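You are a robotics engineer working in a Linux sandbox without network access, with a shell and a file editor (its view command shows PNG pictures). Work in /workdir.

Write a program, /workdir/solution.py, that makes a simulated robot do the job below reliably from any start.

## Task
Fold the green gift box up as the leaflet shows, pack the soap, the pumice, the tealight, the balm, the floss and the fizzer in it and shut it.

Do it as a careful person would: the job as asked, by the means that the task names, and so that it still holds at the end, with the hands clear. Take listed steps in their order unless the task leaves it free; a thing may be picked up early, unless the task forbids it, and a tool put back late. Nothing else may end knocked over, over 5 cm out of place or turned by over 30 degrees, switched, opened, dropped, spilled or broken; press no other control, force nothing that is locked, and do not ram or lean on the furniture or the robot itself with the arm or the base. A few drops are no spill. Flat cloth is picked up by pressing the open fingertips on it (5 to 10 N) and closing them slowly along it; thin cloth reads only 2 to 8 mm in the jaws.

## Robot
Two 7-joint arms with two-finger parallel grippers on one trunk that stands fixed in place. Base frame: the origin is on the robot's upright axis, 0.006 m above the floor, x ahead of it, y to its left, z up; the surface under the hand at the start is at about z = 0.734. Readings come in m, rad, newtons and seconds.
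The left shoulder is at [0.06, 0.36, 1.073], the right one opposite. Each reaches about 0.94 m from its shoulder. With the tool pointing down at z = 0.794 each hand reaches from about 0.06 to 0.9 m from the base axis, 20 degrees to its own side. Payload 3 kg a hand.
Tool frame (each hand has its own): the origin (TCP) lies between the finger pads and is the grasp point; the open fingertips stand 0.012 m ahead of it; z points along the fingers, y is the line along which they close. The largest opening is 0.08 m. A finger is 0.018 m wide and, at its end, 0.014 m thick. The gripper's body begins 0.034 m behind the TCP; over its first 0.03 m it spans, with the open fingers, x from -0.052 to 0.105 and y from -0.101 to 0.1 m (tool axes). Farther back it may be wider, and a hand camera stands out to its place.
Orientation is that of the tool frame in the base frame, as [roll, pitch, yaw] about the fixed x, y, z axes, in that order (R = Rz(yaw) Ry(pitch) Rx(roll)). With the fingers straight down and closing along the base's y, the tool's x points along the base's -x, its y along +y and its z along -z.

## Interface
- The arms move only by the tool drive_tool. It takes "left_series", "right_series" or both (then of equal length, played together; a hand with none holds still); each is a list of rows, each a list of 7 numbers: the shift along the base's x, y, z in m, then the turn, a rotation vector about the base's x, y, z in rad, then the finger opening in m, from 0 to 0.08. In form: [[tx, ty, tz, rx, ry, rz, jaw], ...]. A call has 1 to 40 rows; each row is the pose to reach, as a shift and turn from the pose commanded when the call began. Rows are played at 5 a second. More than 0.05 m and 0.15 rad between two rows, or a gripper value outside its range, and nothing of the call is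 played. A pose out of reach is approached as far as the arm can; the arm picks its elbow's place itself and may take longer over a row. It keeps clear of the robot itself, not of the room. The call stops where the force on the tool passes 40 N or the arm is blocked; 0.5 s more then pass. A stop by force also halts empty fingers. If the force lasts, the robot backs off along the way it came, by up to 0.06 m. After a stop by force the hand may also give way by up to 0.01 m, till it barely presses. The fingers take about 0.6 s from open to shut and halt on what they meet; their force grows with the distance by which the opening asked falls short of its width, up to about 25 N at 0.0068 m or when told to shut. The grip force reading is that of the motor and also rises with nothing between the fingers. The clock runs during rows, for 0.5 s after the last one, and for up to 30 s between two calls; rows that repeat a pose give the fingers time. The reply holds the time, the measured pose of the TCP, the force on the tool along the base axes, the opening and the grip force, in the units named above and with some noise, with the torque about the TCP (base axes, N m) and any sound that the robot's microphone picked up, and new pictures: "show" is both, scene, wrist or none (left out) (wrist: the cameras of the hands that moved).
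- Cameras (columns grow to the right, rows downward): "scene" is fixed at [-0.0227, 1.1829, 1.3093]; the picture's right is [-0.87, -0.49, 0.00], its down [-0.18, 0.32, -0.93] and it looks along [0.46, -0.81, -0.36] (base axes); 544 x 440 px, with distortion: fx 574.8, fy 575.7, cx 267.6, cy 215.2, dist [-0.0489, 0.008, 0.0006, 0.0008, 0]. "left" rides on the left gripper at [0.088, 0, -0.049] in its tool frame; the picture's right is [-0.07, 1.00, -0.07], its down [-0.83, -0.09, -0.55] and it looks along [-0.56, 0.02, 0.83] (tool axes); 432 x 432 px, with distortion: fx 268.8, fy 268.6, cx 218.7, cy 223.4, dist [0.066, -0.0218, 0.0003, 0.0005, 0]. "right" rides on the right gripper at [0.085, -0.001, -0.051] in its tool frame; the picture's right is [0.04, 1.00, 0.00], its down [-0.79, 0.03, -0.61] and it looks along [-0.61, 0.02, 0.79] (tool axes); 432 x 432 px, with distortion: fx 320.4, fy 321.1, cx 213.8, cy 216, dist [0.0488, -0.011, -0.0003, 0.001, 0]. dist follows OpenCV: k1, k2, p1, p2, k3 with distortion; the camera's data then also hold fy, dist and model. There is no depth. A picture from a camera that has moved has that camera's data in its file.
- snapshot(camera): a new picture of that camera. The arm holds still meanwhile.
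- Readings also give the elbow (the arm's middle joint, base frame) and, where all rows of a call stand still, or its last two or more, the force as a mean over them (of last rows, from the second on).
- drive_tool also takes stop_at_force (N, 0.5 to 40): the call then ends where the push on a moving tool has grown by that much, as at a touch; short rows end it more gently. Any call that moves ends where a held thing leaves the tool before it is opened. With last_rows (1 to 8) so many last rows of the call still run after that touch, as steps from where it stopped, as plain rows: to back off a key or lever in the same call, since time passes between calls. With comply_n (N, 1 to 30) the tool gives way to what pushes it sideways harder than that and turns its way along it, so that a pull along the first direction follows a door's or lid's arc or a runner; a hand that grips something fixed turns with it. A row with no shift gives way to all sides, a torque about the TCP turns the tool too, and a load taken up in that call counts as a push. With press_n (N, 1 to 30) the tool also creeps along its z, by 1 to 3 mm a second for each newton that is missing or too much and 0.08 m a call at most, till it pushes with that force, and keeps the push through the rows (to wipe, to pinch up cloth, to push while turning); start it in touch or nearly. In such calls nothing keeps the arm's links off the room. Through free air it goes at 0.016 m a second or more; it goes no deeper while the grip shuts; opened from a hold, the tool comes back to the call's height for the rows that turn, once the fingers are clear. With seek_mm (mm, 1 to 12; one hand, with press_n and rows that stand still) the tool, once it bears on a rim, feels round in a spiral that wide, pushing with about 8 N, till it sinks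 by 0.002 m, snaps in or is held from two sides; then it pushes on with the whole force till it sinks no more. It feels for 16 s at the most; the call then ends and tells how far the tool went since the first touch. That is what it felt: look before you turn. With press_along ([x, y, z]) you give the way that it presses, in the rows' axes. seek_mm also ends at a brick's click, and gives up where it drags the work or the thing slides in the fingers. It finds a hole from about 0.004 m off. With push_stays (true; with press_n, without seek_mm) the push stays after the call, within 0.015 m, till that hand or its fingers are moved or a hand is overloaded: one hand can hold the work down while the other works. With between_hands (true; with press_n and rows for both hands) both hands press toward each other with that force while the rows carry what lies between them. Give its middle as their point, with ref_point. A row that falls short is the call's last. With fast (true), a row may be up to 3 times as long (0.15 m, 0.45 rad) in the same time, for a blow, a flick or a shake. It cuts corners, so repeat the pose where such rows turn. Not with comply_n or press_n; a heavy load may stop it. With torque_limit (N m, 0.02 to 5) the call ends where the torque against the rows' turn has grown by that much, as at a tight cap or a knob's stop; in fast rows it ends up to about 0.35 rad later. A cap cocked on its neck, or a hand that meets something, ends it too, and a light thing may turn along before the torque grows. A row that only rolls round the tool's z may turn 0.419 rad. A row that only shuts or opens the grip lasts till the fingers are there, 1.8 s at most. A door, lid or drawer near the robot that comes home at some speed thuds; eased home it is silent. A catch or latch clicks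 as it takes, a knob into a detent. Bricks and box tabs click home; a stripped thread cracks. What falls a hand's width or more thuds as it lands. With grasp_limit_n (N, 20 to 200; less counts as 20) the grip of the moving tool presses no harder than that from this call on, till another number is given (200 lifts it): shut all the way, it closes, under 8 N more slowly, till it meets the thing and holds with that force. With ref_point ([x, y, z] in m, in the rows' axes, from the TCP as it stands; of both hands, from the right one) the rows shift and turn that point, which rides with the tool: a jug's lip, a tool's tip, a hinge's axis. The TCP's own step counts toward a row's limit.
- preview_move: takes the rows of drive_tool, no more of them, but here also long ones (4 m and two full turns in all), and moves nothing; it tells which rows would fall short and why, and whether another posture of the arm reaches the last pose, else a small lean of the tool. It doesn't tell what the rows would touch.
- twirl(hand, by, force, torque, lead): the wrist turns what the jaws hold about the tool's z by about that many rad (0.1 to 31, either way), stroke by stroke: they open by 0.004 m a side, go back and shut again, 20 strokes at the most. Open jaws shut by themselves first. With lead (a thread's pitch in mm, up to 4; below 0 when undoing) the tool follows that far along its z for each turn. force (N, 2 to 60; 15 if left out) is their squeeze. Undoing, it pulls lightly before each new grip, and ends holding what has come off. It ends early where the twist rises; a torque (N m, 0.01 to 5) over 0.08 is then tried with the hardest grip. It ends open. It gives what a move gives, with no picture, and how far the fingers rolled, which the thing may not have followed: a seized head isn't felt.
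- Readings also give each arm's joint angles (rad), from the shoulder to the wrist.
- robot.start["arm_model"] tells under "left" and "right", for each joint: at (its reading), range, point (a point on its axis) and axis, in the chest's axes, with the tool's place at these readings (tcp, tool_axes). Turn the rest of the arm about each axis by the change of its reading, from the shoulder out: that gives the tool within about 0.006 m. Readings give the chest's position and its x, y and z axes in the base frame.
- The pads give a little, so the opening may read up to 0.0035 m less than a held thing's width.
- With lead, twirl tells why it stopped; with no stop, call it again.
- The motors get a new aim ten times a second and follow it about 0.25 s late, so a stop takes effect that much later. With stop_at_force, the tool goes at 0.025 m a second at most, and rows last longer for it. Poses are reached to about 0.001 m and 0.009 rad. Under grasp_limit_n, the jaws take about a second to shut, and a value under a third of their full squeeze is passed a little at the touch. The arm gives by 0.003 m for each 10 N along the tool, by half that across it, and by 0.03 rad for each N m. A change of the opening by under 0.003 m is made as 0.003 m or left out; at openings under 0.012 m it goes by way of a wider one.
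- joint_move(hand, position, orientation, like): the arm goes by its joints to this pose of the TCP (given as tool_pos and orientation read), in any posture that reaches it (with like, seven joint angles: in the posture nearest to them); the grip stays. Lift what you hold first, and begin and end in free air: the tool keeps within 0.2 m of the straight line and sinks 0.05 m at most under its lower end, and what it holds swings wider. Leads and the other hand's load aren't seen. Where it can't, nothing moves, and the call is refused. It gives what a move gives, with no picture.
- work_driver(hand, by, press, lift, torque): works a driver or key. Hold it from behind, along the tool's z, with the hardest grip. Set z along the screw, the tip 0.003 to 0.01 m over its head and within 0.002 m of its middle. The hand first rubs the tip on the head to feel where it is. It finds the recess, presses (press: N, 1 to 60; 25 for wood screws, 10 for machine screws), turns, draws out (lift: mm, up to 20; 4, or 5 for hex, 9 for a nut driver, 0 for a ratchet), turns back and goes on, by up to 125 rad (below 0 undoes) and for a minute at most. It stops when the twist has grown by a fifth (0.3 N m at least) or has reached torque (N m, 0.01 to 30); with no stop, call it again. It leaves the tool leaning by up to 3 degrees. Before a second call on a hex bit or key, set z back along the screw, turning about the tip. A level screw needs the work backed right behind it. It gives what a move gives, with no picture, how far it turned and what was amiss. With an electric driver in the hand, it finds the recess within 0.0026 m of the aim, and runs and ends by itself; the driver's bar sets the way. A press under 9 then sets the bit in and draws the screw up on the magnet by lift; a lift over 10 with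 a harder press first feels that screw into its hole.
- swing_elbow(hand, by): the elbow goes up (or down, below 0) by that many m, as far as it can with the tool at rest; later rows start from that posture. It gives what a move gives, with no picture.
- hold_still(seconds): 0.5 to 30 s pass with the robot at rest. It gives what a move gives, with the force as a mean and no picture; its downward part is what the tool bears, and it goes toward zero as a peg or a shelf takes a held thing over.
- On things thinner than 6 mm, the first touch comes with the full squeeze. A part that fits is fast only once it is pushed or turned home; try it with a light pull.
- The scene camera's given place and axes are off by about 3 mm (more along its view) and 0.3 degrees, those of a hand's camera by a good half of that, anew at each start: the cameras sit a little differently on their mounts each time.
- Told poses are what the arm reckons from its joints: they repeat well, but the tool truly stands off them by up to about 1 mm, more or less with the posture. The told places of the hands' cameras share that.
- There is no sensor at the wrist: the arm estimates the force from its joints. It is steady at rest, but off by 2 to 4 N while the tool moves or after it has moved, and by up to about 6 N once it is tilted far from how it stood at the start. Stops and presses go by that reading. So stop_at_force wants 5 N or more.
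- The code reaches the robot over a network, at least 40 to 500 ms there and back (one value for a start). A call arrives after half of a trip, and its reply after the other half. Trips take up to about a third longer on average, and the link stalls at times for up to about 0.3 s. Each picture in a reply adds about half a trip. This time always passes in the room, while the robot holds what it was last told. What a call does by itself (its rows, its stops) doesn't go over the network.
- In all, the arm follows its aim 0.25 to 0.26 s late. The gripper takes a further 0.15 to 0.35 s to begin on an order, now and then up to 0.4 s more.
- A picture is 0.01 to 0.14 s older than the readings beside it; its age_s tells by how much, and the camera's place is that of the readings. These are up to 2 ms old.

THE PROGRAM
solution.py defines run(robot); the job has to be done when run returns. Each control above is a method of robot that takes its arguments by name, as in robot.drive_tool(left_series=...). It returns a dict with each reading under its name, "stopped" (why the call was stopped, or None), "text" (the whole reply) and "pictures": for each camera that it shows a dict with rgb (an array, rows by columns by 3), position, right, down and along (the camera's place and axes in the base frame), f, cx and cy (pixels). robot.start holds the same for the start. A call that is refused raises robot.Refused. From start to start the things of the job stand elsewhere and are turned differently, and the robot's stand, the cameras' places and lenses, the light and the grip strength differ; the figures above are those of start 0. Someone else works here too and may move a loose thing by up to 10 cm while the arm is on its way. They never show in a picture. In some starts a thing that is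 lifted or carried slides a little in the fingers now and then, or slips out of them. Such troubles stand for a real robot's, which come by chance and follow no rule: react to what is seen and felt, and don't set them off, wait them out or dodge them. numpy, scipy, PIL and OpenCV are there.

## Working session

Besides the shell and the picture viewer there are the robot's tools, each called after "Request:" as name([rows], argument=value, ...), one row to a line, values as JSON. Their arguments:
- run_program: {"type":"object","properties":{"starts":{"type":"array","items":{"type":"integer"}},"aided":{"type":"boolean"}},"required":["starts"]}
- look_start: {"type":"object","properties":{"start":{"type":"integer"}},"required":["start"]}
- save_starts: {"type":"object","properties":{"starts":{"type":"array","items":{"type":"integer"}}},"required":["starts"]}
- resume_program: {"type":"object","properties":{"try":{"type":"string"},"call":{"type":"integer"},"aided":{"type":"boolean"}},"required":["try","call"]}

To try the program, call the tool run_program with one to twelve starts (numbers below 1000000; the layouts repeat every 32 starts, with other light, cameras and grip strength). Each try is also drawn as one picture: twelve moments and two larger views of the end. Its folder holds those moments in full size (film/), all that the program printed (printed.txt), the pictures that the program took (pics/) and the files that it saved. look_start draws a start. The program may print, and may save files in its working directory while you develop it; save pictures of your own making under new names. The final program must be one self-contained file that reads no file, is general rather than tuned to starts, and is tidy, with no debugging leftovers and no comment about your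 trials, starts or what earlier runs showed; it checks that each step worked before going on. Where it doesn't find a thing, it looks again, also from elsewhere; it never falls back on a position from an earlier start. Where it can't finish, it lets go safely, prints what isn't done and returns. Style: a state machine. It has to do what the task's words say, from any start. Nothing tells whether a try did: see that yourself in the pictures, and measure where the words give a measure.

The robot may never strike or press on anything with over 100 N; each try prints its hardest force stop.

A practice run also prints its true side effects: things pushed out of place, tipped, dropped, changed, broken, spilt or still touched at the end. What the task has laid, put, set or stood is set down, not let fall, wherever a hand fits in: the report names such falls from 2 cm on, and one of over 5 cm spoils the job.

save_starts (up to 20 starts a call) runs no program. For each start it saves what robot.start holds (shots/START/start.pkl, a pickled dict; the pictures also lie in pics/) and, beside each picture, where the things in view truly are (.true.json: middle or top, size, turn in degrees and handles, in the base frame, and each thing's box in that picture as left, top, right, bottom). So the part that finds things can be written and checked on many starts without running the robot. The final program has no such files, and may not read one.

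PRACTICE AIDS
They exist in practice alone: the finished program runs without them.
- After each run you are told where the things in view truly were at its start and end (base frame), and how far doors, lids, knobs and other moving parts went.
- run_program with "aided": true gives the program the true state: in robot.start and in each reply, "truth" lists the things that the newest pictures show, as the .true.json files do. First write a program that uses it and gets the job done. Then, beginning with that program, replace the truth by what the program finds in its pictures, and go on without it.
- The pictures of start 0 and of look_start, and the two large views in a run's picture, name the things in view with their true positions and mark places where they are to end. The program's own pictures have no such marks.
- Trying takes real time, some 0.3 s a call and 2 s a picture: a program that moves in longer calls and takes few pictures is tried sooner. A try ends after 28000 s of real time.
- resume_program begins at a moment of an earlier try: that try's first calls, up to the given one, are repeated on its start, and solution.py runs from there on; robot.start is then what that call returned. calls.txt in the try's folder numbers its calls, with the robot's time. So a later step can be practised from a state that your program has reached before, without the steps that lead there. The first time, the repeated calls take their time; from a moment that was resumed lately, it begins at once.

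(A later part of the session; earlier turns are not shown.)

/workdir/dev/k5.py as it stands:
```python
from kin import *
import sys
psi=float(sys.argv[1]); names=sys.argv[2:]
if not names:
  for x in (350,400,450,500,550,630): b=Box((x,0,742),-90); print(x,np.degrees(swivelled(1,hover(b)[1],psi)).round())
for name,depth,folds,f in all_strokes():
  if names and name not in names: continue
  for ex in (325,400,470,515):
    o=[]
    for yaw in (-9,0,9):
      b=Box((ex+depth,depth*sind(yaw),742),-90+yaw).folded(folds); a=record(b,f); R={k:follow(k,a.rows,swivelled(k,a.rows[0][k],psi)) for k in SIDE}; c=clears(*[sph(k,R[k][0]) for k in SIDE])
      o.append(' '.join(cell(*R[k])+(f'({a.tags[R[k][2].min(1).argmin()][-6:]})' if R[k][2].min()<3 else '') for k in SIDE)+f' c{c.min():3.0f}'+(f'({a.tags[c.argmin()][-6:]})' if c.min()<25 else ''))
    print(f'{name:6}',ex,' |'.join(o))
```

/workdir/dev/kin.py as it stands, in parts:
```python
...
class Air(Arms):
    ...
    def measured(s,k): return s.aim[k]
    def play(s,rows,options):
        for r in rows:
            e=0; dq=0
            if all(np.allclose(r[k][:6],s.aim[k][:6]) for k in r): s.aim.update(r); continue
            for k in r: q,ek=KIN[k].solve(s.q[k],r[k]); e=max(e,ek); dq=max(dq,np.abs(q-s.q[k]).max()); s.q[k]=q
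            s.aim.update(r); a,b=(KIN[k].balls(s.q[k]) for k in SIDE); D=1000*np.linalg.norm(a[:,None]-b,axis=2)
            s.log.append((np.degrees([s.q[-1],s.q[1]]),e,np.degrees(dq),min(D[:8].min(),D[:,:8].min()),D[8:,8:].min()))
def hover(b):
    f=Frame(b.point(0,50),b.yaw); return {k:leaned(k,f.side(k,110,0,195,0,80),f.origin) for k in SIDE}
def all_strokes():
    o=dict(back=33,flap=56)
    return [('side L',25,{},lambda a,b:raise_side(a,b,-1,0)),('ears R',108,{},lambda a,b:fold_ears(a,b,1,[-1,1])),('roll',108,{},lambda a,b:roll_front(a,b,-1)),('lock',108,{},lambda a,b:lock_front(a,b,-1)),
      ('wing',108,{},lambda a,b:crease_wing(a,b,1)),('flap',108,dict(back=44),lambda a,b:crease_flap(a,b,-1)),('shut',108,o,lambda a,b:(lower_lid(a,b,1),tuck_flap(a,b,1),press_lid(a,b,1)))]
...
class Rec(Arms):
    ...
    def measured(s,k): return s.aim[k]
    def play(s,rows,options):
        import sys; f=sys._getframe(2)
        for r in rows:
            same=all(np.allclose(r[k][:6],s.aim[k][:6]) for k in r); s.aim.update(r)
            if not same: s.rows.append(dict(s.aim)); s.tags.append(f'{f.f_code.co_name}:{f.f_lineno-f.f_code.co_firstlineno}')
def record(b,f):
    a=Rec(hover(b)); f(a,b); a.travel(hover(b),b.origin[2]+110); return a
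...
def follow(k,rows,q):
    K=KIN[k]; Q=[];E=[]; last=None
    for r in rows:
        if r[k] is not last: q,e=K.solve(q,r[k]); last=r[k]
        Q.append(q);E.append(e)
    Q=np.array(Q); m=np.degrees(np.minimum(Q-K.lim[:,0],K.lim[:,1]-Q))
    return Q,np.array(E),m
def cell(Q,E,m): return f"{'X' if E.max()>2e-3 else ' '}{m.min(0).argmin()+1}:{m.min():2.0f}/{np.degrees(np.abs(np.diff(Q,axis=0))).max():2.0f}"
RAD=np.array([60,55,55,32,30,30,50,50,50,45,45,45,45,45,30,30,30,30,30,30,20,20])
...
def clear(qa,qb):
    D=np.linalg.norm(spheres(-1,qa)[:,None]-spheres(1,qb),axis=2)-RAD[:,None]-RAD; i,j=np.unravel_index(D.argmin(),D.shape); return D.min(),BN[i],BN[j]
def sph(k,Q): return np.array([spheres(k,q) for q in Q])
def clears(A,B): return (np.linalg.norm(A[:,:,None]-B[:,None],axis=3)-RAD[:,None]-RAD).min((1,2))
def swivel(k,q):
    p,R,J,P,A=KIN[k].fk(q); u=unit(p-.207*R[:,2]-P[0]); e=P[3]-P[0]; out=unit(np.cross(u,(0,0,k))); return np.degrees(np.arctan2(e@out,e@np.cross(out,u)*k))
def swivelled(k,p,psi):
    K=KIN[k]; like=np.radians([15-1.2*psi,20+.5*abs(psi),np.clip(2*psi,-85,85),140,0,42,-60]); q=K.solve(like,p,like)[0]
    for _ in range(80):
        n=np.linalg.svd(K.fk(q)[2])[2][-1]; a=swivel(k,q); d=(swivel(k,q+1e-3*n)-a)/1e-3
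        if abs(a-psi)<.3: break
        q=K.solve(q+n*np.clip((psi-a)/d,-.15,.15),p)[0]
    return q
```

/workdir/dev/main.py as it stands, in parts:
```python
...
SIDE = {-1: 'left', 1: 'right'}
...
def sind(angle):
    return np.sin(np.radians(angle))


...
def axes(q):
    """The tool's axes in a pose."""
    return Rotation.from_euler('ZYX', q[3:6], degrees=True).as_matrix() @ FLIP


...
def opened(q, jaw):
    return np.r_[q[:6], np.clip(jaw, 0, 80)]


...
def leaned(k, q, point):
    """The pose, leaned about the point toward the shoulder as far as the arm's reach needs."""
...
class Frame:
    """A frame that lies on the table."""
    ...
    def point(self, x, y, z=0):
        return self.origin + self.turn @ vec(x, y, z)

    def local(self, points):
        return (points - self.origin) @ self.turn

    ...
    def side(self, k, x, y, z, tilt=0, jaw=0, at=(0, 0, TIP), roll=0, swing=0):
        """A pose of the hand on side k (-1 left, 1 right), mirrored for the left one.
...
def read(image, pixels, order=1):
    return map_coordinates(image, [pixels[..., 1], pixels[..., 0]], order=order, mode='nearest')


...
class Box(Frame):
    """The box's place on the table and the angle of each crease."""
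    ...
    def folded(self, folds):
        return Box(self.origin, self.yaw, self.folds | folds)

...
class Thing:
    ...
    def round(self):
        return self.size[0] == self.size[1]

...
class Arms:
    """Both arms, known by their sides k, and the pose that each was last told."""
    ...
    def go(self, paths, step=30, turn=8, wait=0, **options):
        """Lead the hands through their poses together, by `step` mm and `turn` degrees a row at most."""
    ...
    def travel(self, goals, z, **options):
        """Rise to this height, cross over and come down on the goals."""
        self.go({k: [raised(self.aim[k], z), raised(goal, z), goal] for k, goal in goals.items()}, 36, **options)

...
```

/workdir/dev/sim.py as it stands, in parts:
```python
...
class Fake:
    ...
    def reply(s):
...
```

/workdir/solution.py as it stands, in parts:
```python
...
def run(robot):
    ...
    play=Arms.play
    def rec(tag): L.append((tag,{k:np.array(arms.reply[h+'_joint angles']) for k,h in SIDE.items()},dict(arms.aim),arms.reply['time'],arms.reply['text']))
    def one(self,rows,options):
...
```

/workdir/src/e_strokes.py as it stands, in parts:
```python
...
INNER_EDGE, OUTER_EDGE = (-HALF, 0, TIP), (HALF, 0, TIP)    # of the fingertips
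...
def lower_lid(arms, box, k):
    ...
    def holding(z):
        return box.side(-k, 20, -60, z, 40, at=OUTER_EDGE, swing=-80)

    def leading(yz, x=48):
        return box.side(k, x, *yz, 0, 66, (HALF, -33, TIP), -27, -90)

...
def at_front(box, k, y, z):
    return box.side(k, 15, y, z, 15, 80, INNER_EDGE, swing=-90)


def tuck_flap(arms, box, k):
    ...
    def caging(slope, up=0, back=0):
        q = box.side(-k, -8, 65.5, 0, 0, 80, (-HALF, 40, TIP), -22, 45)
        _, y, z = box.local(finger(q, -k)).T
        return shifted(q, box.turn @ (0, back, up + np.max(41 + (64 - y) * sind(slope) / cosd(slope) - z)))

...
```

```bash
cd /workdir/dev && cat > k6.py <<'E'
from kin import *
import sys
name,depth,folds,f=[s for s in all_strokes() if s[0]==sys.argv[1]][0]
PS=(0,15,30,45,55); print(PS)
for ex,lat,yaws in ((325,0,(-9,0)),(360,0,(-9,0)),(400,0,(-9,0)),(470,0,(-9,0)),(515,0,(0,)),(515,80,(-9,0))):
    for yaw in yaws:
      b=Box(Frame((ex,0,742),-90+yaw).point(lat,depth),-90+yaw).folded(folds); a=record(b,f)
      R={k:[follow(k,a.rows,swivelled(k,a.rows[0][k],psi)) for psi in PS] for k in SIDE}; S={k:[sph(k,r[0]) for r in R[k]] for k in SIDE}
      print(ex,f'{lat:2} {yaw:2} L',*[cell(*r) for r in R[-1]],' R',*[cell(*r) for r in R[1]],'c(L*,R45)',[round(clears(s,S[1][3]).min()) for s in S[-1]],'c(L45,R*)',[round(clears(S[-1][3],s).min()) for s in S[1]])
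i=clears(S[-1][3],S[1][3]).argmin(); print(a.tags[i],clear(R[-1][3][0][i],R[1][3][0][i]))
for t in dict.fromkeys(a.tags):
    i=len(a.tags)-1-a.tags[::-1].index(t); print(t,*[f'{b.local(a.rows[i][k][:3]-207*axes(a.rows[i][k])[:,2]).round()} h{a.rows[i][k][3]:.0f} {np.degrees(R[k][3][0][i]).round()[3:]}' for k in SIDE])
E
time python k6.py shut
```

```text
(0, 15, 30, 45, 55)
325  0 -9 L X5: 0/52 X5: 0/52 X5: 0/52  7: 0/23  7: 0/19  R  4:16/45 X1: 0/58 X1: 0/35  7: 5/21  7: 0/16 c(L*,R45) [-34, -34, -34, 21, 21] c(L45,R*) [-6, 13, 13, 21, 19]
325  0  0 L  4: 0/62  7: 0/60  7: 0/51  7: 0/23  7: 0/20  R  4:18/35  4:16/34  4:16/30  7:10/19  7: 6/13 c(L*,R45) [17, 28, 28, 28, 28] c(L45,R*) [17, 28, 28, 28, 28]
360  0 -9 L X5: 0/34 X5: 0/34 X5: 0/51  7: 0/27  7: 0/27  R  4:21/32  4:17/31  4:17/28  7: 9/16  7: 3/12 c(L*,R45) [-37, -37, -37, 15, 15] c(L45,R*) [-6, 15, 15, 15, 15]
360  0  0 L  6: 0/46 X5: 0/48  7: 0/34  7: 0/22  7: 0/14  R  4:23/25  4:21/26  4:21/23  7:15/15  7:11/13 c(L*,R45) [23, -21, 28, 28, 28] c(L45,R*) [14, 28, 28, 28, 28]
400  0 -9 L X5: 0/44 X5: 0/44 X5: 0/35  7: 0/31  7: 1/30  R  4:26/24  4:23/24  7:23/21  7:14/14  7: 9/12 c(L*,R45) [-35, -35, -35, 9, 9] c(L45,R*) [-5, 9, 9, 9, 9]
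400  0  0 L  6: 0/43 X5: 0/42  7: 0/40  7: 0/21  7: 0/18  R  4:29/20  4:27/21  4:28/19  7:21/13  7:17/12 c(L*,R45) [16, -21, 20, 20, 20] c(L45,R*) [11, 20, 20, 20, 20]
470  0 -9 L  6: 0/15  6: 1/20 X5: 0/37  7: 0/30  7: 5/28  R  4:37/16  4:36/17  7:34/15  7:24/12  7:18/11 c(L*,R45) [-13, -12, -37, -10, -10] c(L45,R*) [-10, -10, -10, -10, -10]
470  0  0 L  6: 4/19  6: 8/40 X5: 0/32  7: 0/25  7: 0/25  R  2:39/15  2:37/14  2:32/14  2:26/12  2:21/12 c(L*,R45) [3, 6, -23, 7, 7] c(L45,R*) [7, 7, 7, 7, 7]
515  0  0 L  6: 8/13  6:10/25 X5: 0/32  7: 0/29  7: 3/25  R X2:18/25 X2:19/12 X2:19/12 X2: 0/79 X2:18/26 c(L*,R45) [-85, -82, -30, -80, -80] c(L45,R*) [-10, -10, -10, -80, -10]
515 80 -9 L X4: 0/65 X6:14/42 X6:14/51 X4: 0/65 X7: 7/58  R  4:35/16  4:34/16  4:35/15  2:29/13  2:23/12 c(L*,R45) [-61, -61, -61, -61, -61] c(L45,R*) [-61, -61, -61, -61, -61]
515 80  0 L X6:19/34 X6:19/41 X5: 0/23 X7: 0/46 X7: 4/47  R  2:29/14  2:27/15  2:24/14  2:19/13  2:16/12 c(L*,R45) [-41, -41, 28, -41, -41] c(L45,R*) [-41, -41, -41, -41, -41]
tuck_flap:15 (np.float64(-40.72951071805884), 'bar3', 'top')
 [-110.   50.  414.] h90 [ 87. -46.  69. -38.] [110.  50. 414.] h270 [103. -48.  65. -46.]
lower_lid:21 [ -43. -192.  225.] h170 [ 111. -107.   30.  119.] [177. 227. 280.] h180 [ 44. -26.  64.  13.]
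lower_lid:22 [ -43. -192.  204.] h170 [ 110. -112.   35.  119.] [177. 227. 280.] h180 [ 44. -26.  64.  13.]
lower_lid:23 [ -43. -192.  204.] h170 [ 110. -112.   35.  119.] [177.  -4. 317.] h180 [122. -28.  32.  28.]
lower_lid:24 [-131.    8.  323.] h90 [101. -50.  54. -33.] [177.  -4. 317.] h180 [122. -28.  32.  28.]
lower_lid:26 [-123.  -31.  273.] h90 [107. -55.  47. -27.] [169. -39. 267.] h180 [128. -32.  23.  30.]
tuck_flap:11 [ 34. 117. 258.] h45 [  33.   -0.   94. -101.] [169. -39. 267.] h180 [128. -32.  23.  30.]
tuck_flap:12 [ 34. 103. 248.] h45 [  33.   -0.   93. -100.] [169. -39. 267.] h180 [128. -32.  23.  30.]
tuck_flap:13 [ 34. 103. 248.] h45 [  33.   -0.   93. -100.] [  15. -137.  287.] h180 [131. -59.  21.  76.]
tuck_flap:14 [ 34. 103. 248.] h45 [  33.   -0.   93. -100.] [  15. -113.  267.] h180 [126. -61.  22.  76.]
tuck_flap:15 [ 34. 103. 236.] h45 [  33.   -0.   92. -100.] [  15. -114.  253.] h180 [125. -64.  21.  78.]
tuck_flap:16 [ 34. 103. 232.] h45 [  33.   -0.   92. -100.] [  15. -127.  289.] h180 [129. -58.  22.  74.]
tuck_flap:17 [ 34. 108. 244.] h45 [  33.   -0.   93. -100.] [  15. -127.  289.] h180 [129. -58.  22.  74.]
tuck_flap:18 [-26. 113. 344.] h45 [  43.   -1.   96. -104.] [  15. -127.  289.] h180 [129. -58.  22.  74.]
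press_lid:2 [-26. 113. 344.] h45 [  43.   -1.   96. -104.] [  15. -105.  271.] h180 [125. -60.  22.  74.]
press_lid:3 [-26. 113. 344.] h45 [  43.   -1.   96. -104.] [  15. -105.  249.] h180 [123. -63.  21.  77.]
press_lid:5 [-26. 113. 344.] h45 [  43.   -1.   96. -104.] [  15. -105.  309.] h180 [127. -53.  25.  68.]
travel:2 [-110.   50.  414.] h90 [ 90.   8.  58. -66.] [110.  50. 414.] h270 [104. -41.  61. -49.]
real	0m21.751s
user	0m21.652s
sys	0m0.200s
```

```bash
cd /workdir && python - <<'E'
s=open('src/e_strokes.py').read()
s=s.replace("return box.side(-k, 20, -60, z, 40, at=OUTER_EDGE, swing=-80)","return box.side(-k, 20, -60, z, 38, at=OUTER_EDGE, swing=-58)")
s=s.replace("return box.side(k, 15, y, z, 15, 80, INNER_EDGE, swing=-90)","return box.side(k, 15, y, z, np.interp(box.origin[0], (430, 600), (15, 30)), 80, INNER_EDGE, swing=-90)")
s=s.replace("return box.side(k, x, *yz, 0, 66, (HALF, -33, TIP), -27, -90)","return leaned(k, box.side(k, x, *yz, 0, 66, (HALF, -33, TIP), -27, -90), box.point(k * x, *yz))")
open('src/e_strokes.py','w').write(s)
s=open('dev/k5.py').read()
s=s.replace("b=Box((ex+depth,depth*sind(yaw),742)","d=depth if depth<50 else np.interp(ex,(460,500),(108,85)); b=Box((ex+d,d*sind(yaw),742)")
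open('dev/k5.py','w').write(s)
E
dev/mk; cd dev; python k5.py 50 shut wing flap roll; python k5.py 60 shut wing
```

```text
roll   325  4:12/ 7  4:36/ 5 c 37 | 4:10/ 9  2:34/ 5 c 37 | 4: 8/10  2:33/ 5 c 37
roll   400  4:19/ 5  2:32/ 5 c 37 | 4:19/ 9  2:30/ 4 c 37 | 4:18/10  2:29/ 4 c 37
roll   470  4:27/ 6  2:28/ 4 c 37 | 4:25/ 5  2:27/ 4 c 37 | 2:24/11  2:25/ 3 c 37
roll   515  2:28/ 6  2:26/ 4 c 37 | 4:28/ 5  2:25/ 4 c 37 | 2:26/11  2:24/ 4 c 37
wing   325  4:28/ 7  7: 0/31(ing:20) c 53 | 4:26/ 7  7: 4/14 c 53 | 4:23/ 7  7:11/15 c 53
wing   400  4:39/ 7  7: 4/14 c 53 | 4:36/ 6  7:12/15 c 53 | 4:34/ 5  2:17/14 c 53
wing   470  2:38/ 8  7:12/14 c 53 | 2:39/ 7  2:17/14 c 53 | 2:40/ 6  2:15/13 c 53
wing   515  2:38/ 8  7:15/14 c 53 | 2:38/ 7  2:16/14 c 53 | 2:39/ 6  2:14/12 c 53
flap   325  2:34/11  4:23/ 7 c 91 | 2:36/10  4:26/ 6 c 91 | 4:35/ 9  4:29/ 6 c 91
flap   400  2:29/10  4:34/ 5 c 91 | 2:32/10  4:36/ 5 c 91 | 2:34/ 9  4:39/ 5 c 91
flap   470  2:22/11  2:40/ 4 c 91 | 2:26/10  2:39/ 5 c 91 | 2:29/ 9  2:38/ 6 c 91
flap   515 X2: 0/62(flap:8)  2:39/ 5 c 38 | 2:22/11  2:38/ 5 c 91 | 2:26/ 9  2:37/ 6 c 91
shut   325  7:15/35  7: 1/18(lap:16) c 19(lap:13) | 7: 5/35  7: 7/16 c 30 | 7: 0/19(lid:21)  7:15/15 c 36
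shut   400  7:20/33  7: 0/17(lap:16) c  9(lap:13) | 7:12/30  7: 5/16 c 18(lap:13) | 7: 4/25  7:11/16 c 29
shut   470  7:24/33  7: 0/18(lap:15) c -0(lap:13) | 7:16/29  7: 3/18 c  8(lap:13) | 7: 9/25  7: 8/18 c 18(lap:13)
shut   515  2:24/24  7: 0/18(lap:15) c -4(lap:13) | 7:17/31  7: 2/18(lap:16) c  3(lap:13) | 7:11/24  7: 6/20 c 13(lap:13)
wing   325  4:28/ 5  7: 0/15(ing:20) c 53 | 4:25/ 5  7: 5/12 c 53 | 4:24/ 6  2:11/13 c 53
wing   400  2:30/ 6  7: 4/12 c 53 | 2:31/ 5  2:10/13 c 53 | 2:31/ 5  2:10/13 c 53
wing   470  2:29/ 6  7:11/13 c 53 | 2:29/ 6  2: 9/13 c 53 | 2:30/ 5  2: 8/13 c 53
wing   515  2:28/ 6  2:10/13 c 53 | 2:29/ 6  2: 9/13 c 53 | 2:29/ 5  2: 8/13 c 53
shut   325  4:13/16  7: 0/16(lap:14) c 21(lap:15) | 4: 9/16  7: 4/12 c 33 | 4: 5/15  7:12/12 c 36
shut   400  4:24/17  7: 0/17(lap:14) c 11(lap:13) | 4:20/16  7: 4/14 c 21(lap:13) | 7:14/16  7:12/14 c 32
shut   470  2:24/19  7: 0/13(lap:15) c  1(lap:13) | 2:24/17  7: 4/15 c 10(lap:13) | 7:19/16  7:11/16 c 21(lap:13)
shut   515  2:21/18  7: 0/14(lap:15) c -3(lap:13) | 2:22/18  7: 5/16 c  5(lap:13) | 7:22/16  7:11/17 c 15(lap:13)
```

```bash
cd /workdir && python - <<'E'
s=open('src/e_strokes.py').read()
s=s.replace("np.interp(box.origin[0], (430, 600), (15, 30)), 80,","15, 80,")
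s=s.replace("q = box.side(-k, -8, 65.5, 0, 0, 80,","q = box.side(-k, -8, 65.5, 0, 8, 80,")
open('src/e_strokes.py','w').write(s)
E
dev/mk; cd dev; python k5.py 57 shut; cat > air.py <<'E'
from kin import *
import sys
WIDE=[-56,55,91,130,-62,70,-19]; UP=[15,5,10,130,0,45,-60]
def run(robot,cases,names=None):
    sys.stdout=open('log.txt','w',buffering=1)
    arms=Arms(robot); Q=lambda k:np.array(arms.reply[SIDE[k]+'_joint angles']); play=Arms.play; S={}
    def px(self,rows,options):
        rows=[r for i,r in enumerate(rows) if i==0 or any((r[k][:6]!=rows[i-1][k][:6]).any() for k in r)]
        rows=[{k:opened(q,q[6]) for k,q in r.items()} for r in rows]
        pred={k:follow(k,rows,Q(k))[0][-1] for k in rows[0]}; t=self.reply['time']; f=sys._getframe(2); tag=f'{f.f_code.co_name}:{f.f_lineno-f.f_code.co_firstlineno}'
        try: play(self,rows,options)
        except Trouble as e: x=self.reply['text']; print('   !!',tag,e,x[x.find('(row'):][:90])
        for k in pred:
            d=np.degrees(Q(k)-pred[k])
            if np.abs(d).max()>4: print('   nudge',tag,k,d.round().astype(int),np.degrees(Q(k)).round().astype(int))
    Arms.play=px
    def posture(like):
        o=''
        for k in SIDE:
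            q=arms.aim[k]; t=arms.reply['time']
            try: arms.reply=robot.joint_move(hand=SIDE[k],position=(q[:3]/1000).tolist(),orientation=Rotation.from_matrix(axes(q)).as_euler('xyz').tolist(),like=np.radians(like).tolist()); o+=f" {swivel(k,Q(k)):.0f} ({arms.reply['time']-t:.1f}s {np.abs(arms.measured(k)-q)[:6].max():.1f})"
            except robot.Refused as e: o+=f' {e}'
        return o
    for ex,yaw in cases:
        E=Frame((ex,0,max(742,790*(ex>0))),-90+yaw)
        for name,depth,folds,f in all_strokes():
            if names and name not in names: continue
            d=depth if depth<50 else np.interp(ex,(460,500),(108,85)); b=Box(E.point(0,d),E.yaw).folded(folds)
            arms.travel(hover(b),900)
            if name in('side L','shut'): print(' up',posture(UP))
            print(ex,yaw,name,posture(WIDE)); f(arms,b)
    arms.travel(hover(b),900)
E
cd ..; printf "import sys; sys.path.insert(0,'/workdir/dev')\nimport air\ndef run(robot): air.run(robot,[(328,0),(515,5)])\n" > solution.py
```

```text
shut   325  4:14/19  7: 0/15(lap:15) c 39 | 4: 9/18  7: 5/12 c 47 | 7: 2/17(lid:22)  7:13/13 c 47
shut   400  5:25/20  7: 8/12 c 28 | 7:20/19  7:16/12 c 39 | 7:11/17  2:23/12 c 47
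shut   470  2:22/22  7:17/11 c 18(lap:14) | 2:23/19  2:21/11 c 28 | 7:17/18  2:17/12 c 39
shut   515  2:18/21  7:20/11 c  7(lap:14) | 2:20/20  2:17/11 c 23(lap:13) | 7:19/18  2:14/12 c 34
```

Request:
run_program(starts=[14], aided=true)

```text
start 14: the program ran to its end; ended at 561 s after 203 calls; force stops 0; side effects: none; picture: runs/050_start14/film.png
truly, at the start (base frame, m): green gift box middle [0.658, 0.029, 0.742], turned 91.0 degrees; soap middle [0.807, -0.185, 0.75], turned -36.0 degrees; green gift box inside top [0.656, 0.029, 0.744], turned 91.0 degrees; pumice middle [0.647, 0.226, 0.75], turned -170.0 degrees; tealight middle [0.692, -0.32, 0.749], turned 51.0 degrees; balm middle [0.565, 0.241, 0.75], turned 11.0 degrees; floss middle [0.776, 0.305, 0.749], turned 130.0 degrees; fizzer middle [0.673, -0.192, 0.75], turned -7.0 degrees; green gift box right lid wing middle [0.493, 0.127, 0.742], turned to 0.0 degrees (shut 90.0, open 0.0); green gift box right back ear middle [0.574, 0.138, 0.742], turned to 0.0 degrees (shut 90.0, open 0.0); green gift box right side middle [0.656, 0.139, 0.742], turned to -0.0 degrees (shut 90.0, open 0.0); green gift box lid middle [0.496, 0.027, 0.742], turned to -0.0 degrees (shut 90.0, open 0.0); green gift box left back ear middle [0.577, -0.083, 0.742], turned to 0.0 degrees (shut 90.0, open 0.0); green gift box left side middle [0.659, -0.082, 0.742], turned to 0.0 degrees (shut 90.0, open 0.0); green gift box back wall middle [0.574, 0.028, 0.742], turned to -0.0 degrees (shut 90.0, open 0.0); green gift box lid flap middle [0.423, 0.026, 0.742], turned to -0.0 degrees (shut 90.0, open 0.0)
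truly, at the end (base frame, m): green gift box middle [0.658, 0.029, 0.742], turned 91.0 degrees; soap middle [0.807, -0.185, 0.75], turned -36.0 degrees; green gift box inside top [0.656, 0.029, 0.744], turned 91.0 degrees; pumice middle [0.647, 0.226, 0.75], turned -170.0 degrees; tealight middle [0.692, -0.32, 0.749], turned 51.0 degrees; balm middle [0.565, 0.241, 0.75], turned 11.0 degrees; floss middle [0.776, 0.305, 0.749], turned 130.0 degrees; fizzer middle [0.673, -0.192, 0.75], turned -7.0 degrees; green gift box left side middle [0.659, -0.082, 0.742], turned to 0.0 degrees (shut 90.0, open 0.0); green gift box right side middle [0.656, 0.139, 0.742], turned to -0.0 degrees (shut 90.0, open 0.0); green gift box right back ear middle [0.574, 0.138, 0.742], turned to 0.0 degrees (shut 90.0, open 0.0); green gift box left back ear middle [0.577, -0.083, 0.742], turned to 0.0 degrees (shut 90.0, open 0.0); green gift box left front ear middle [0.743, -0.081, 0.742], turned to 0.0 degrees (shut 90.0, open 0.0); green gift box right front ear middle [0.74, 0.14, 0.742], turned to 0.0 degrees (shut 90.0, open 0.0); green gift box back wall middle [0.574, 0.028, 0.742], turned to -0.0 degrees (shut 90.0, open 0.0); green gift box front wall middle [0.741, 0.03, 0.742], turned to -0.0 degrees (shut 90.0, open 0.0)
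truly, parts that move: green gift box right lid wing turns from 90 (shut) to 0 (open) degrees: 0 at the start, 0 to 0 on the way, 0 at the end; green gift box right back ear turns from 90 (shut) to 0 (open) degrees: 0 at the start, 0 to 0 on the way, 0 at the end; green gift box right side turns from 90 (shut) to 0 (open) degrees: -0 at the start, -0 to -0 on the way, -0 at the end; green gift box lid turns from 90 (shut) to 0 (open) degrees: -0 at the start, -0 to -0 on the way, -0 at the end; green gift box left back ear turns from 90 (shut) to 0 (open) degrees: 0 at the start, 0 to 0 on the way, 0 at the end; green gift box left side turns from 90 (shut) to 0 (open) degrees: 0 at the start, 0 to 0 on the way, 0 at the end; green gift box back wall turns from 90 (shut) to 0 (open) degrees: -0 at the start, -0 to -0 on the way, -0 at the end; green gift box lid flap turns from 90 (shut) to 0 (open) degrees: -0 at the start, -0 to -0 on the way, -0 at the end
```

```bash
cd /workdir && dev/l
```

```text
== 050_start14/
 up  -1 (1.2s 0.6) -1 (1.2s 0.6)
328 0 side L  70 (4.7s 0.3) 70 (5.1s 0.3)
   nudge raise_side:15 -1 [  39  -36   19    5  165  -73 -110] [ -50   50   77  170   53  -25 -126]
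328 0 ears R  54 (3.6s 0.2) 54 (1.6s 0.4)
   nudge fold_ears:10 1 [ -3 -26   7   3  22 -23 -12] [-77  29  96 165 -56  26 -18]
   nudge fold_ears:13 1 [  6  -6  -3   2  14  -5 -10] [-43  15  63 165 -47   8 -24]
328 0 roll  53 (1.1s 0.2) 54 (2.1s 0.5)
   nudge roll_front:20 -1 [  -4  -85   67    2  246   11 -164] [ -73  -14  122  164  122   38 -156]
328 0 lock  54 (3.0s 0.2) 53 (1.1s 0.2)
328 0 wing  54 (1.1s 0.6) 54 (1.1s 0.2)
328 0 flap  53 (1.2s 0.2) 54 (1.2s 0.3)
 up  -1 (3.6s 0.4) -1 (3.6s 0.2)
328 0 shut  54 (3.6s 0.6) 54 (4.1s 0.6)
   nudge lower_lid:21 -1 [-2  5  1  1  0  4 -3] [ -40   45   77  151 -128   44  106]
   nudge lower_lid:24 -1 [  0 -18  -1   2  17 -13 -10] [-59  31  87 144 -45  41 -28]
 up  0 (3.2s 0.3) -0 (3.4s 0.3)
515 5 side L  54 (3.8s 0.2) 56 (3.6s 0.4)
515 5 ears R  37 (2.3s 0.5) 33 (1.7s 0.3)
515 5 roll  35 (1.2s 0.3) 33 (1.2s 0.4)
515 5 lock  37 (1.5s 0.4) 32 (1.2s 0.2)
515 5 wing  35 (1.2s 0.3) 33 (1.2s 0.2)
515 5 flap  36 (1.2s 0.5) 33 (1.3s 0.4)
 up  -0 (3.8s 0.7) 0 (2.7s 0.2)
515 5 shut  37 (3.1s 0.1) 33 (2.7s 0.2)
   nudge lower_lid:22 -1 [-11   4  11   2   2   5  -7] [ -10   35   40  124 -126   19  112]
```

```bash
cd /workdir/dev && cat >> kin.py <<'E'
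def column(k,S):
    S=S[:,3:]; d=np.hypot(np.hypot(S[...,0]-60,S[...,1]+360*k),np.maximum(S[...,2]-1073,0))-RAD[3:]-65
    return d.min(1)
E
cat > k7.py <<'E'
from kin import *
S={s[0]:s for s in all_strokes()}
for name,k in (('side L',-1),('ears R',1),('roll',-1),('lock',1),('wing',1),('shut',-1)):
  _,depth,folds,f=S[name]
  for ex,lat,z in ((328,0,790),(328,0,742),(328,60,742),(328,100,742),(355,0,742),(380,0,742),(400,0,742))[:7 if name in('side L','ears R','roll') else 1]:
      b=Box((ex+depth,k*lat,z),-90).folded(folds); a=record(b,f); o=[]
      for psi in (45,54,62,70):
          L=follow(k,a.rows,swivelled(k,a.rows[0][k],psi)); P=sph(k,L[0]); c=column(k,P); o.append(cell(*L)+f' col{c.min():3.0f} x{(P[:,3:,0]-RAD[3:]).min():4.0f} |')
      print(name,ex,f'{lat:3}',z,*o,a.tags[c.argmin()])
E
python k7.py
```

```text
side L 328   0 790  4: 4/ 8 col 29 x 154 |  4: 4/ 7 col 25 x 149 |  4: 4/ 7 col 21 x 143 |  4: 3/ 7 col 16 x 136 | raise_side:15
side L 328   0 742  4:10/10 col 48 x 171 |  4: 9/ 7 col 40 x 161 |  4: 8/ 7 col 30 x 153 |  2: 6/ 7 col 22 x 144 | raise_side:15
side L 328  60 742  4:16/12 col 89 x 196 |  4:15/ 9 col 74 x 188 |  4:14/ 7 col 63 x 179 |  2: 8/ 6 col 54 x 173 | raise_side:15
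side L 328 100 742  4:21/13 col117 x 196 |  4:20/ 9 col100 x 196 |  2:16/ 8 col 89 x 194 |  2: 9/ 6 col 80 x 186 | raise_side:15
side L 355   0 742  4:13/ 9 col 67 x 189 |  4:12/ 6 col 58 x 182 |  4:12/ 6 col 51 x 175 |  2: 7/ 6 col 44 x 166 | raise_side:15
side L 380   0 742  4:16/ 8 col 83 x 207 |  4:16/ 6 col 77 x 201 |  2:15/ 5 col 71 x 195 |  2: 7/ 6 col 65 x 186 | raise_side:15
side L 400   0 742  4:18/ 6 col 96 x 221 |  4:18/ 5 col 92 x 217 |  2:15/ 5 col 87 x 210 |  2: 7/ 5 col 82 x 202 | raise_side:15
ears R 328   0 790  4:11/ 6 col 77 x 186 |  4:12/ 5 col 76 x 193 |  4:12/ 5 col 76 x 196 |  4:12/ 5 col 76 x 197 | fold_ears:10
ears R 328   0 742  4:14/ 7 col 85 x 198 |  4:14/ 6 col 85 x 201 |  4:14/ 6 col 83 x 201 |  2:14/ 5 col 81 x 200 | fold_ears:10
ears R 328  60 742  4:20/ 6 col118 x 209 |  4:21/ 6 col118 x 212 |  4:21/ 5 col117 x 213 |  2:15/ 5 col115 x 213 | fold_ears:10
ears R 328 100 742  4:25/ 6 col139 x 214 |  4:25/ 6 col139 x 215 |  2:22/ 5 col139 x 215 |  2:15/ 5 col138 x 215 | fold_ears:10
ears R 355   0 742  4:17/ 6 col105 x 219 |  4:18/ 6 col105 x 223 |  4:18/ 5 col104 x 223 |  2:14/ 5 col102 x 223 | fold_ears:10
ears R 380   0 742  4:21/ 6 col122 x 238 |  4:21/ 5 col122 x 242 |  2:21/ 5 col123 x 243 |  2:14/ 5 col121 x 242 | fold_ears:10
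ears R 400   0 742  4:23/ 5 col136 x 253 |  4:24/ 5 col136 x 257 |  2:20/ 5 col136 x 258 |  2:13/ 5 col135 x 258 | fold_ears:10
roll 328   0 790  4: 6/14 col 39 x 145 |  4: 5/ 8 col 25 x 140 |  4: 3/ 7 col 13 x 128 |  4: 3/ 7 col  0 x 120 | roll_front:23
roll 328   0 742  4:12/12 col 45 x 145 |  4:10/ 8 col 31 x 144 |  4: 8/ 7 col 17 x 132 |  2: 4/ 7 col  3 x 122 | roll_front:23
roll 328  60 742  4:19/13 col 98 x 145 |  4:17/ 9 col 82 x 145 |  2:12/ 7 col 65 x 145 |  2: 5/ 7 col 51 x 145 | roll_front:23
roll 328 100 742  5:23/14 col134 x 145 |  2:19/ 9 col112 x 145 |  2:12/ 8 col 96 x 145 |  2: 5/ 7 col 83 x 145 | roll_front:20
roll 355   0 742  4:15/12 col 65 x 172 |  4:13/ 8 col 52 x 165 |  2:12/ 6 col 36 x 153 |  2: 6/ 7 col 23 x 144 | roll_front:23
roll 380   0 742  4:17/12 col 85 x 197 |  4:16/ 8 col 69 x 184 |  2:12/ 6 col 55 x 174 |  2: 5/ 6 col 43 x 166 | roll_front:23
roll 400   0 742  4:19/13 col101 x 217 |  4:18/ 7 col 83 x 200 |  2:12/ 6 col 70 x 190 |  2: 5/ 6 col 58 x 183 | roll_front:23
lock 328   0 790  4:23/ 8 col142 x 227 |  4:24/ 6 col140 x 236 |  4:25/ 5 col140 x 240 |  2:23/ 5 col140 x 242 | travel:2
wing 328   0 790  7:15/13 col137 x 214 |  7: 9/13 col137 x 238 |  7: 9/12 col137 x 249 |  2: 3/11 col137 x 255 | crease_wing:22
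shut 328   0 790 X3: 0/44 col103 x 104 |  4: 7/19 col 50 x 170 |  4: 5/14 col 43 x 168 |  4: 4/12 col 38 x 163 | lower_lid:24
```

```bash
cd /workdir && cat > solution.py <<'E'
import sys; sys.path.insert(0,'/workdir/dev')
from kin import *
def run(robot):
    sys.stdout=open('log.txt','w',buffering=1)
    arms=Arms(robot); Q=lambda k:np.array(arms.reply[SIDE[k]+'_joint angles']); k=-1
    arms.go({1:Frame((450,0,742),-90).side(1,400,0,250)})
    for psi,tilt,x,z in ((55,30,140,0),(45,30,140,0),(65,30,140,0),(55,35,87,45),(55,8,140,60),(55,30,60,0)):
        b=Frame((450,0,742),-90); q=b.side(k,110,0,195); arms.travel({k:q},900)
        arms.reply=robot.joint_move(hand=SIDE[k],position=(q[:3]/1000).tolist(),orientation=Rotation.from_matrix(axes(q)).as_euler('xyz').tolist(),like=swivelled(k,q,psi).tolist())
        arms.go({k:b.side(k,x,-40,z,tilt)})
        for y in range(-50,-240,-8):
            r=b.side(k,x,y,z,tilt); pred=follow(k,[{k:r}],Q(k))[0][-1]; arms.go({k:r})
            if np.abs(np.degrees(Q(k)-pred)).max()>1.5: break
        P=sph(k,[pred]); print(psi,tilt,x,z,'onset at x',450+y,np.degrees(pred).round(),np.degrees(Q(k)-pred).round(),column(k,P),(np.linalg.norm(P[0]-(60,360,1073),axis=1)-RAD)[3:9].round())
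        arms.go({k:b.side(k,x,-40,z,tilt)})
E
```

```text
(no output)
```

Request:
run_program(starts=[11], aided=true)

```text
start 11: the program crashed; ended at 12 s after 4 calls; force stops 1, the hardest at 67 N; side effects: none; picture: runs/051_start11/film.png
truly, at the start (base frame, m): green gift box middle [0.627, 0.002, 0.748], turned -174.0 degrees; soap middle [0.673, 0.228, 0.756], turned 77.0 degrees; green gift box inside top [0.627, 0.0, 0.75], turned -174.0 degrees; pumice middle [0.608, -0.335, 0.756], turned -113.0 degrees; tealight middle [0.509, 0.273, 0.756], turned 127.0 degrees; balm middle [0.458, 0.15, 0.755], turned 116.0 degrees; floss middle [0.497, -0.197, 0.756], turned -106.0 degrees; fizzer middle [0.807, -0.287, 0.756], turned 113.0 degrees; green gift box right lid wing middle [0.545, -0.172, 0.748], turned to 0.0 degrees (shut 90.0, open 0.0); green gift box inner wall middle [0.613, 0.129, 0.748], turned to 0.0 degrees (shut 90.0, open 0.0); green gift box lid flap middle [0.653, -0.231, 0.748], turned to 0.0 degrees (shut 90.0, open 0.0); green gift box wall top middle [0.615, 0.107, 0.748], turned to -0.0 degrees (shut 90.0, open 0.0); green gift box front wall middle [0.618, 0.085, 0.748], turned to -0.0 degrees (shut 90.0, open 0.0); green gift box right front ear middle [0.508, 0.073, 0.748], turned to 0.0 degrees (shut 90.0, open 0.0); green gift box lid middle [0.645, -0.158, 0.748], turned to -0.0 degrees (shut 90.0, open 0.0); green gift box right back ear middle [0.527, -0.092, 0.748], turned to 0.0 degrees (shut 90.0, open 0.0)
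truly, at the end (base frame, m): green gift box middle [0.627, 0.002, 0.748], turned -174.0 degrees; soap middle [0.673, 0.228, 0.756], turned 77.0 degrees; green gift box inside top [0.627, 0.0, 0.75], turned -174.0 degrees; pumice middle [0.608, -0.335, 0.756], turned -113.0 degrees; tealight middle [0.509, 0.273, 0.756], turned 127.0 degrees; balm middle [0.458, 0.15, 0.755], turned 116.0 degrees; floss middle [0.497, -0.197, 0.756], turned -106.0 degrees; fizzer middle [0.807, -0.287, 0.756], turned 113.0 degrees; green gift box right front ear middle [0.508, 0.073, 0.748], turned to 0.0 degrees (shut 90.0, open 0.0); green gift box right side middle [0.517, -0.01, 0.748], turned to 0.0 degrees (shut 90.0, open 0.0); green gift box inner wall middle [0.613, 0.129, 0.748], turned to 0.0 degrees (shut 90.0, open 0.0); green gift box wall top middle [0.615, 0.107, 0.748], turned to -0.0 degrees (shut 90.0, open 0.0); green gift box front wall middle [0.618, 0.085, 0.748], turned to -0.0 degrees (shut 90.0, open 0.0); green gift box right back ear middle [0.527, -0.092, 0.748], turned to 0.0 degrees (shut 90.0, open 0.0); green gift box back wall middle [0.636, -0.081, 0.748], turned to -0.0 degrees (shut 90.0, open 0.0); green gift box left front ear middle [0.727, 0.098, 0.748], turned to 0.0 degrees (shut 90.0, open 0.0)
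truly, parts that move: green gift box right lid wing turns from 90 (shut) to 0 (open) degrees: 0 at the start, 0 to 0 on the way, 0 at the end; green gift box inner wall turns from 90 (shut) to 0 (open) degrees: 0 at the start, 0 to 0 on the way, 0 at the end; green gift box lid flap turns from 90 (shut) to 0 (open) degrees: 0 at the start, 0 to 0 on the way, 0 at the end; green gift box wall top turns from 90 (shut) to 0 (open) degrees: -0 at the start, -0 to -0 on the way, -0 at the end; green gift box front wall turns from 90 (shut) to 0 (open) degrees: -0 at the start, -0 to -0 on the way, -0 at the end; green gift box right front ear turns from 90 (shut) to 0 (open) degrees: 0 at the start, 0 to 0 on the way, 0 at the end; green gift box lid turns from 90 (shut) to 0 (open) degrees: -0 at the start, -0 to -0 on the way, -0 at the end; green gift box right back ear turns from 90 (shut) to 0 (open) degrees: 0 at the start, 0 to 0 on the way, 0 at the end
Traceback (most recent call last):
  File "solution.py", line 10, in run
    arms.go({k:b.side(k,x,-40,z,tilt)})
    ~~~~~~~^^^^^^^^^^^^^^^^^^^^^^^^^^^^
  File "/workdir/dev/main.py", line 587, in go
    self.play(rows[first:first + 40], options)
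    ~~~~~~~~~^^^^^^^^^^^^^^^^^^^^^^^^^^^^^^^^^
  File "/workdir/dev/main.py", line 603, in play
    raise Trouble(self.reply['stopped'] or 'a pose is out of reach')
main.Trouble: stopped in row 7 (left hand): the force on the tool passed its limit at 67 N (the readings are from after the stop); the commanded pose is now the measured one
```

```bash
cd /workdir && dev/l
```

```text
== 051_start11/
```

```bash
cd /workdir && sed -i 's/b=Frame((450,0,742),-90); q=/b=Frame((450,0,785),-90); q=/; s/(55,35,87,45),(55,8,140,60)/(55,35,87,15),(55,8,140,20)/' solution.py
```

```text
(no output)
```

Request:
run_program(starts=[14], aided=true)

```text
start 14: the program crashed; ended at 42 s after 27 calls; force stops 0; side effects: none; picture: runs/052_start14/film.png
truly, at the start (base frame, m): green gift box middle [0.658, 0.029, 0.742], turned 91.0 degrees; soap middle [0.807, -0.185, 0.75], turned -36.0 degrees; green gift box inside top [0.656, 0.029, 0.744], turned 91.0 degrees; pumice middle [0.647, 0.226, 0.75], turned -170.0 degrees; tealight middle [0.692, -0.32, 0.749], turned 51.0 degrees; balm middle [0.565, 0.241, 0.75], turned 11.0 degrees; floss middle [0.776, 0.305, 0.749], turned 130.0 degrees; fizzer middle [0.673, -0.192, 0.75], turned -7.0 degrees; green gift box right lid wing middle [0.493, 0.127, 0.742], turned to 0.0 degrees (shut 90.0, open 0.0); green gift box right back ear middle [0.574, 0.138, 0.742], turned to 0.0 degrees (shut 90.0, open 0.0); green gift box right side middle [0.656, 0.139, 0.742], turned to -0.0 degrees (shut 90.0, open 0.0); green gift box lid middle [0.496, 0.027, 0.742], turned to -0.0 degrees (shut 90.0, open 0.0); green gift box left back ear middle [0.577, -0.083, 0.742], turned to 0.0 degrees (shut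 90.0, open 0.0); green gift box left side middle [0.659, -0.082, 0.742], turned to 0.0 degrees (shut 90.0, open 0.0); green gift box back wall middle [0.574, 0.028, 0.742], turned to -0.0 degrees (shut 90.0, open 0.0); green gift box lid flap middle [0.423, 0.026, 0.742], turned to -0.0 degrees (shut 90.0, open 0.0)
truly, at the end (base frame, m): green gift box middle [0.658, 0.029, 0.742], turned 91.0 degrees; soap middle [0.807, -0.185, 0.75], turned -36.0 degrees; green gift box inside top [0.656, 0.029, 0.744], turned 91.0 degrees; pumice middle [0.647, 0.226, 0.75], turned -170.0 degrees; tealight middle [0.692, -0.32, 0.749], turned 51.0 degrees; balm middle [0.565, 0.241, 0.75], turned 11.0 degrees; floss middle [0.776, 0.305, 0.749], turned 130.0 degrees; fizzer middle [0.673, -0.192, 0.75], turned -7.0 degrees; green gift box right lid wing middle [0.493, 0.127, 0.742], turned to 0.0 degrees (shut 90.0, open 0.0); green gift box lid flap middle [0.423, 0.026, 0.742], turned to -0.0 degrees (shut 90.0, open 0.0); green gift box lid middle [0.496, 0.027, 0.742], turned to -0.0 degrees (shut 90.0, open 0.0); green gift box right back ear middle [0.574, 0.138, 0.742], turned to 0.0 degrees (shut 90.0, open 0.0); green gift box back wall middle [0.574, 0.028, 0.742], turned to -0.0 degrees (shut 90.0, open 0.0); green gift box left lid wing middle [0.495, -0.074, 0.742], turned to 0.0 degrees (shut 90.0, open 0.0); green gift box right side middle [0.656, 0.139, 0.742], turned to -0.0 degrees (shut 90.0, open 0.0); green gift box left back ear middle [0.577, -0.083, 0.742], turned to 0.0 degrees (shut 90.0, open 0.0)
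truly, parts that move: green gift box right lid wing turns from 90 (shut) to 0 (open) degrees: 0 at the start, 0 to 0 on the way, 0 at the end; green gift box right back ear turns from 90 (shut) to 0 (open) degrees: 0 at the start, 0 to 0 on the way, 0 at the end; green gift box right side turns from 90 (shut) to 0 (open) degrees: -0 at the start, -0 to -0 on the way, -0 at the end; green gift box lid turns from 90 (shut) to 0 (open) degrees: -0 at the start, -0 to -0 on the way, -0 at the end; green gift box left back ear turns from 90 (shut) to 0 (open) degrees: 0 at the start, 0 to 0 on the way, 0 at the end; green gift box left side turns from 90 (shut) to 0 (open) degrees: 0 at the start, 0 to 0 on the way, 0 at the end; green gift box back wall turns from 90 (shut) to 0 (open) degrees: -0 at the start, -0 to -0 on the way, -0 at the end; green gift box lid flap turns from 90 (shut) to 0 (open) degrees: -0 at the start, -0 to -0 on the way, -0 at the end
Traceback (most recent call last):
  File "solution.py", line 8, in run
    b=Frame((450,0,785),-90); q=b.side(k,110,0,195); arms.travel({k:q},900)
                                                     ~~~~~~~~~~~^^^^^^^^^^^
  File "/workdir/dev/main.py", line 607, in travel
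    self.go({k: [raised(self.aim[k], z), raised(goal, z), goal] for k, goal in goals.items()}, 36, **options)
    ~~~~~~~^^^^^^^^^^^^^^^^^^^^^^^^^^^^^^^^^^^^^^^^^^^^^^^^^^^^^^^^^^^^^^^^^^^^^^^^^^^^^^^^^^^^^^^^^^^^^^^^^^
  File "/workdir/dev/main.py", line 587, in go
    self.play(rows[first:first + 40], options)
    ~~~~~~~~~^^^^^^^^^^^^^^^^^^^^^^^^^^^^^^^^^
  File "/workdir/dev/main.py", line 603, in play
    raise Trouble(self.reply['stopped'] or 'a pose is out of reach')
main.Trouble: a pose is out of reach
```

```bash
cd /workdir && dev/l
```

```text
== 052_start14/
55 30 140 0 onset at x 240 [ -76.   67.   55.  169. -124.   31.    6.] [ 16. -17.   0.  -5.  -9. -17.  25.] [-1.94] [174. 134. 124. 189. 160. 135.]
```

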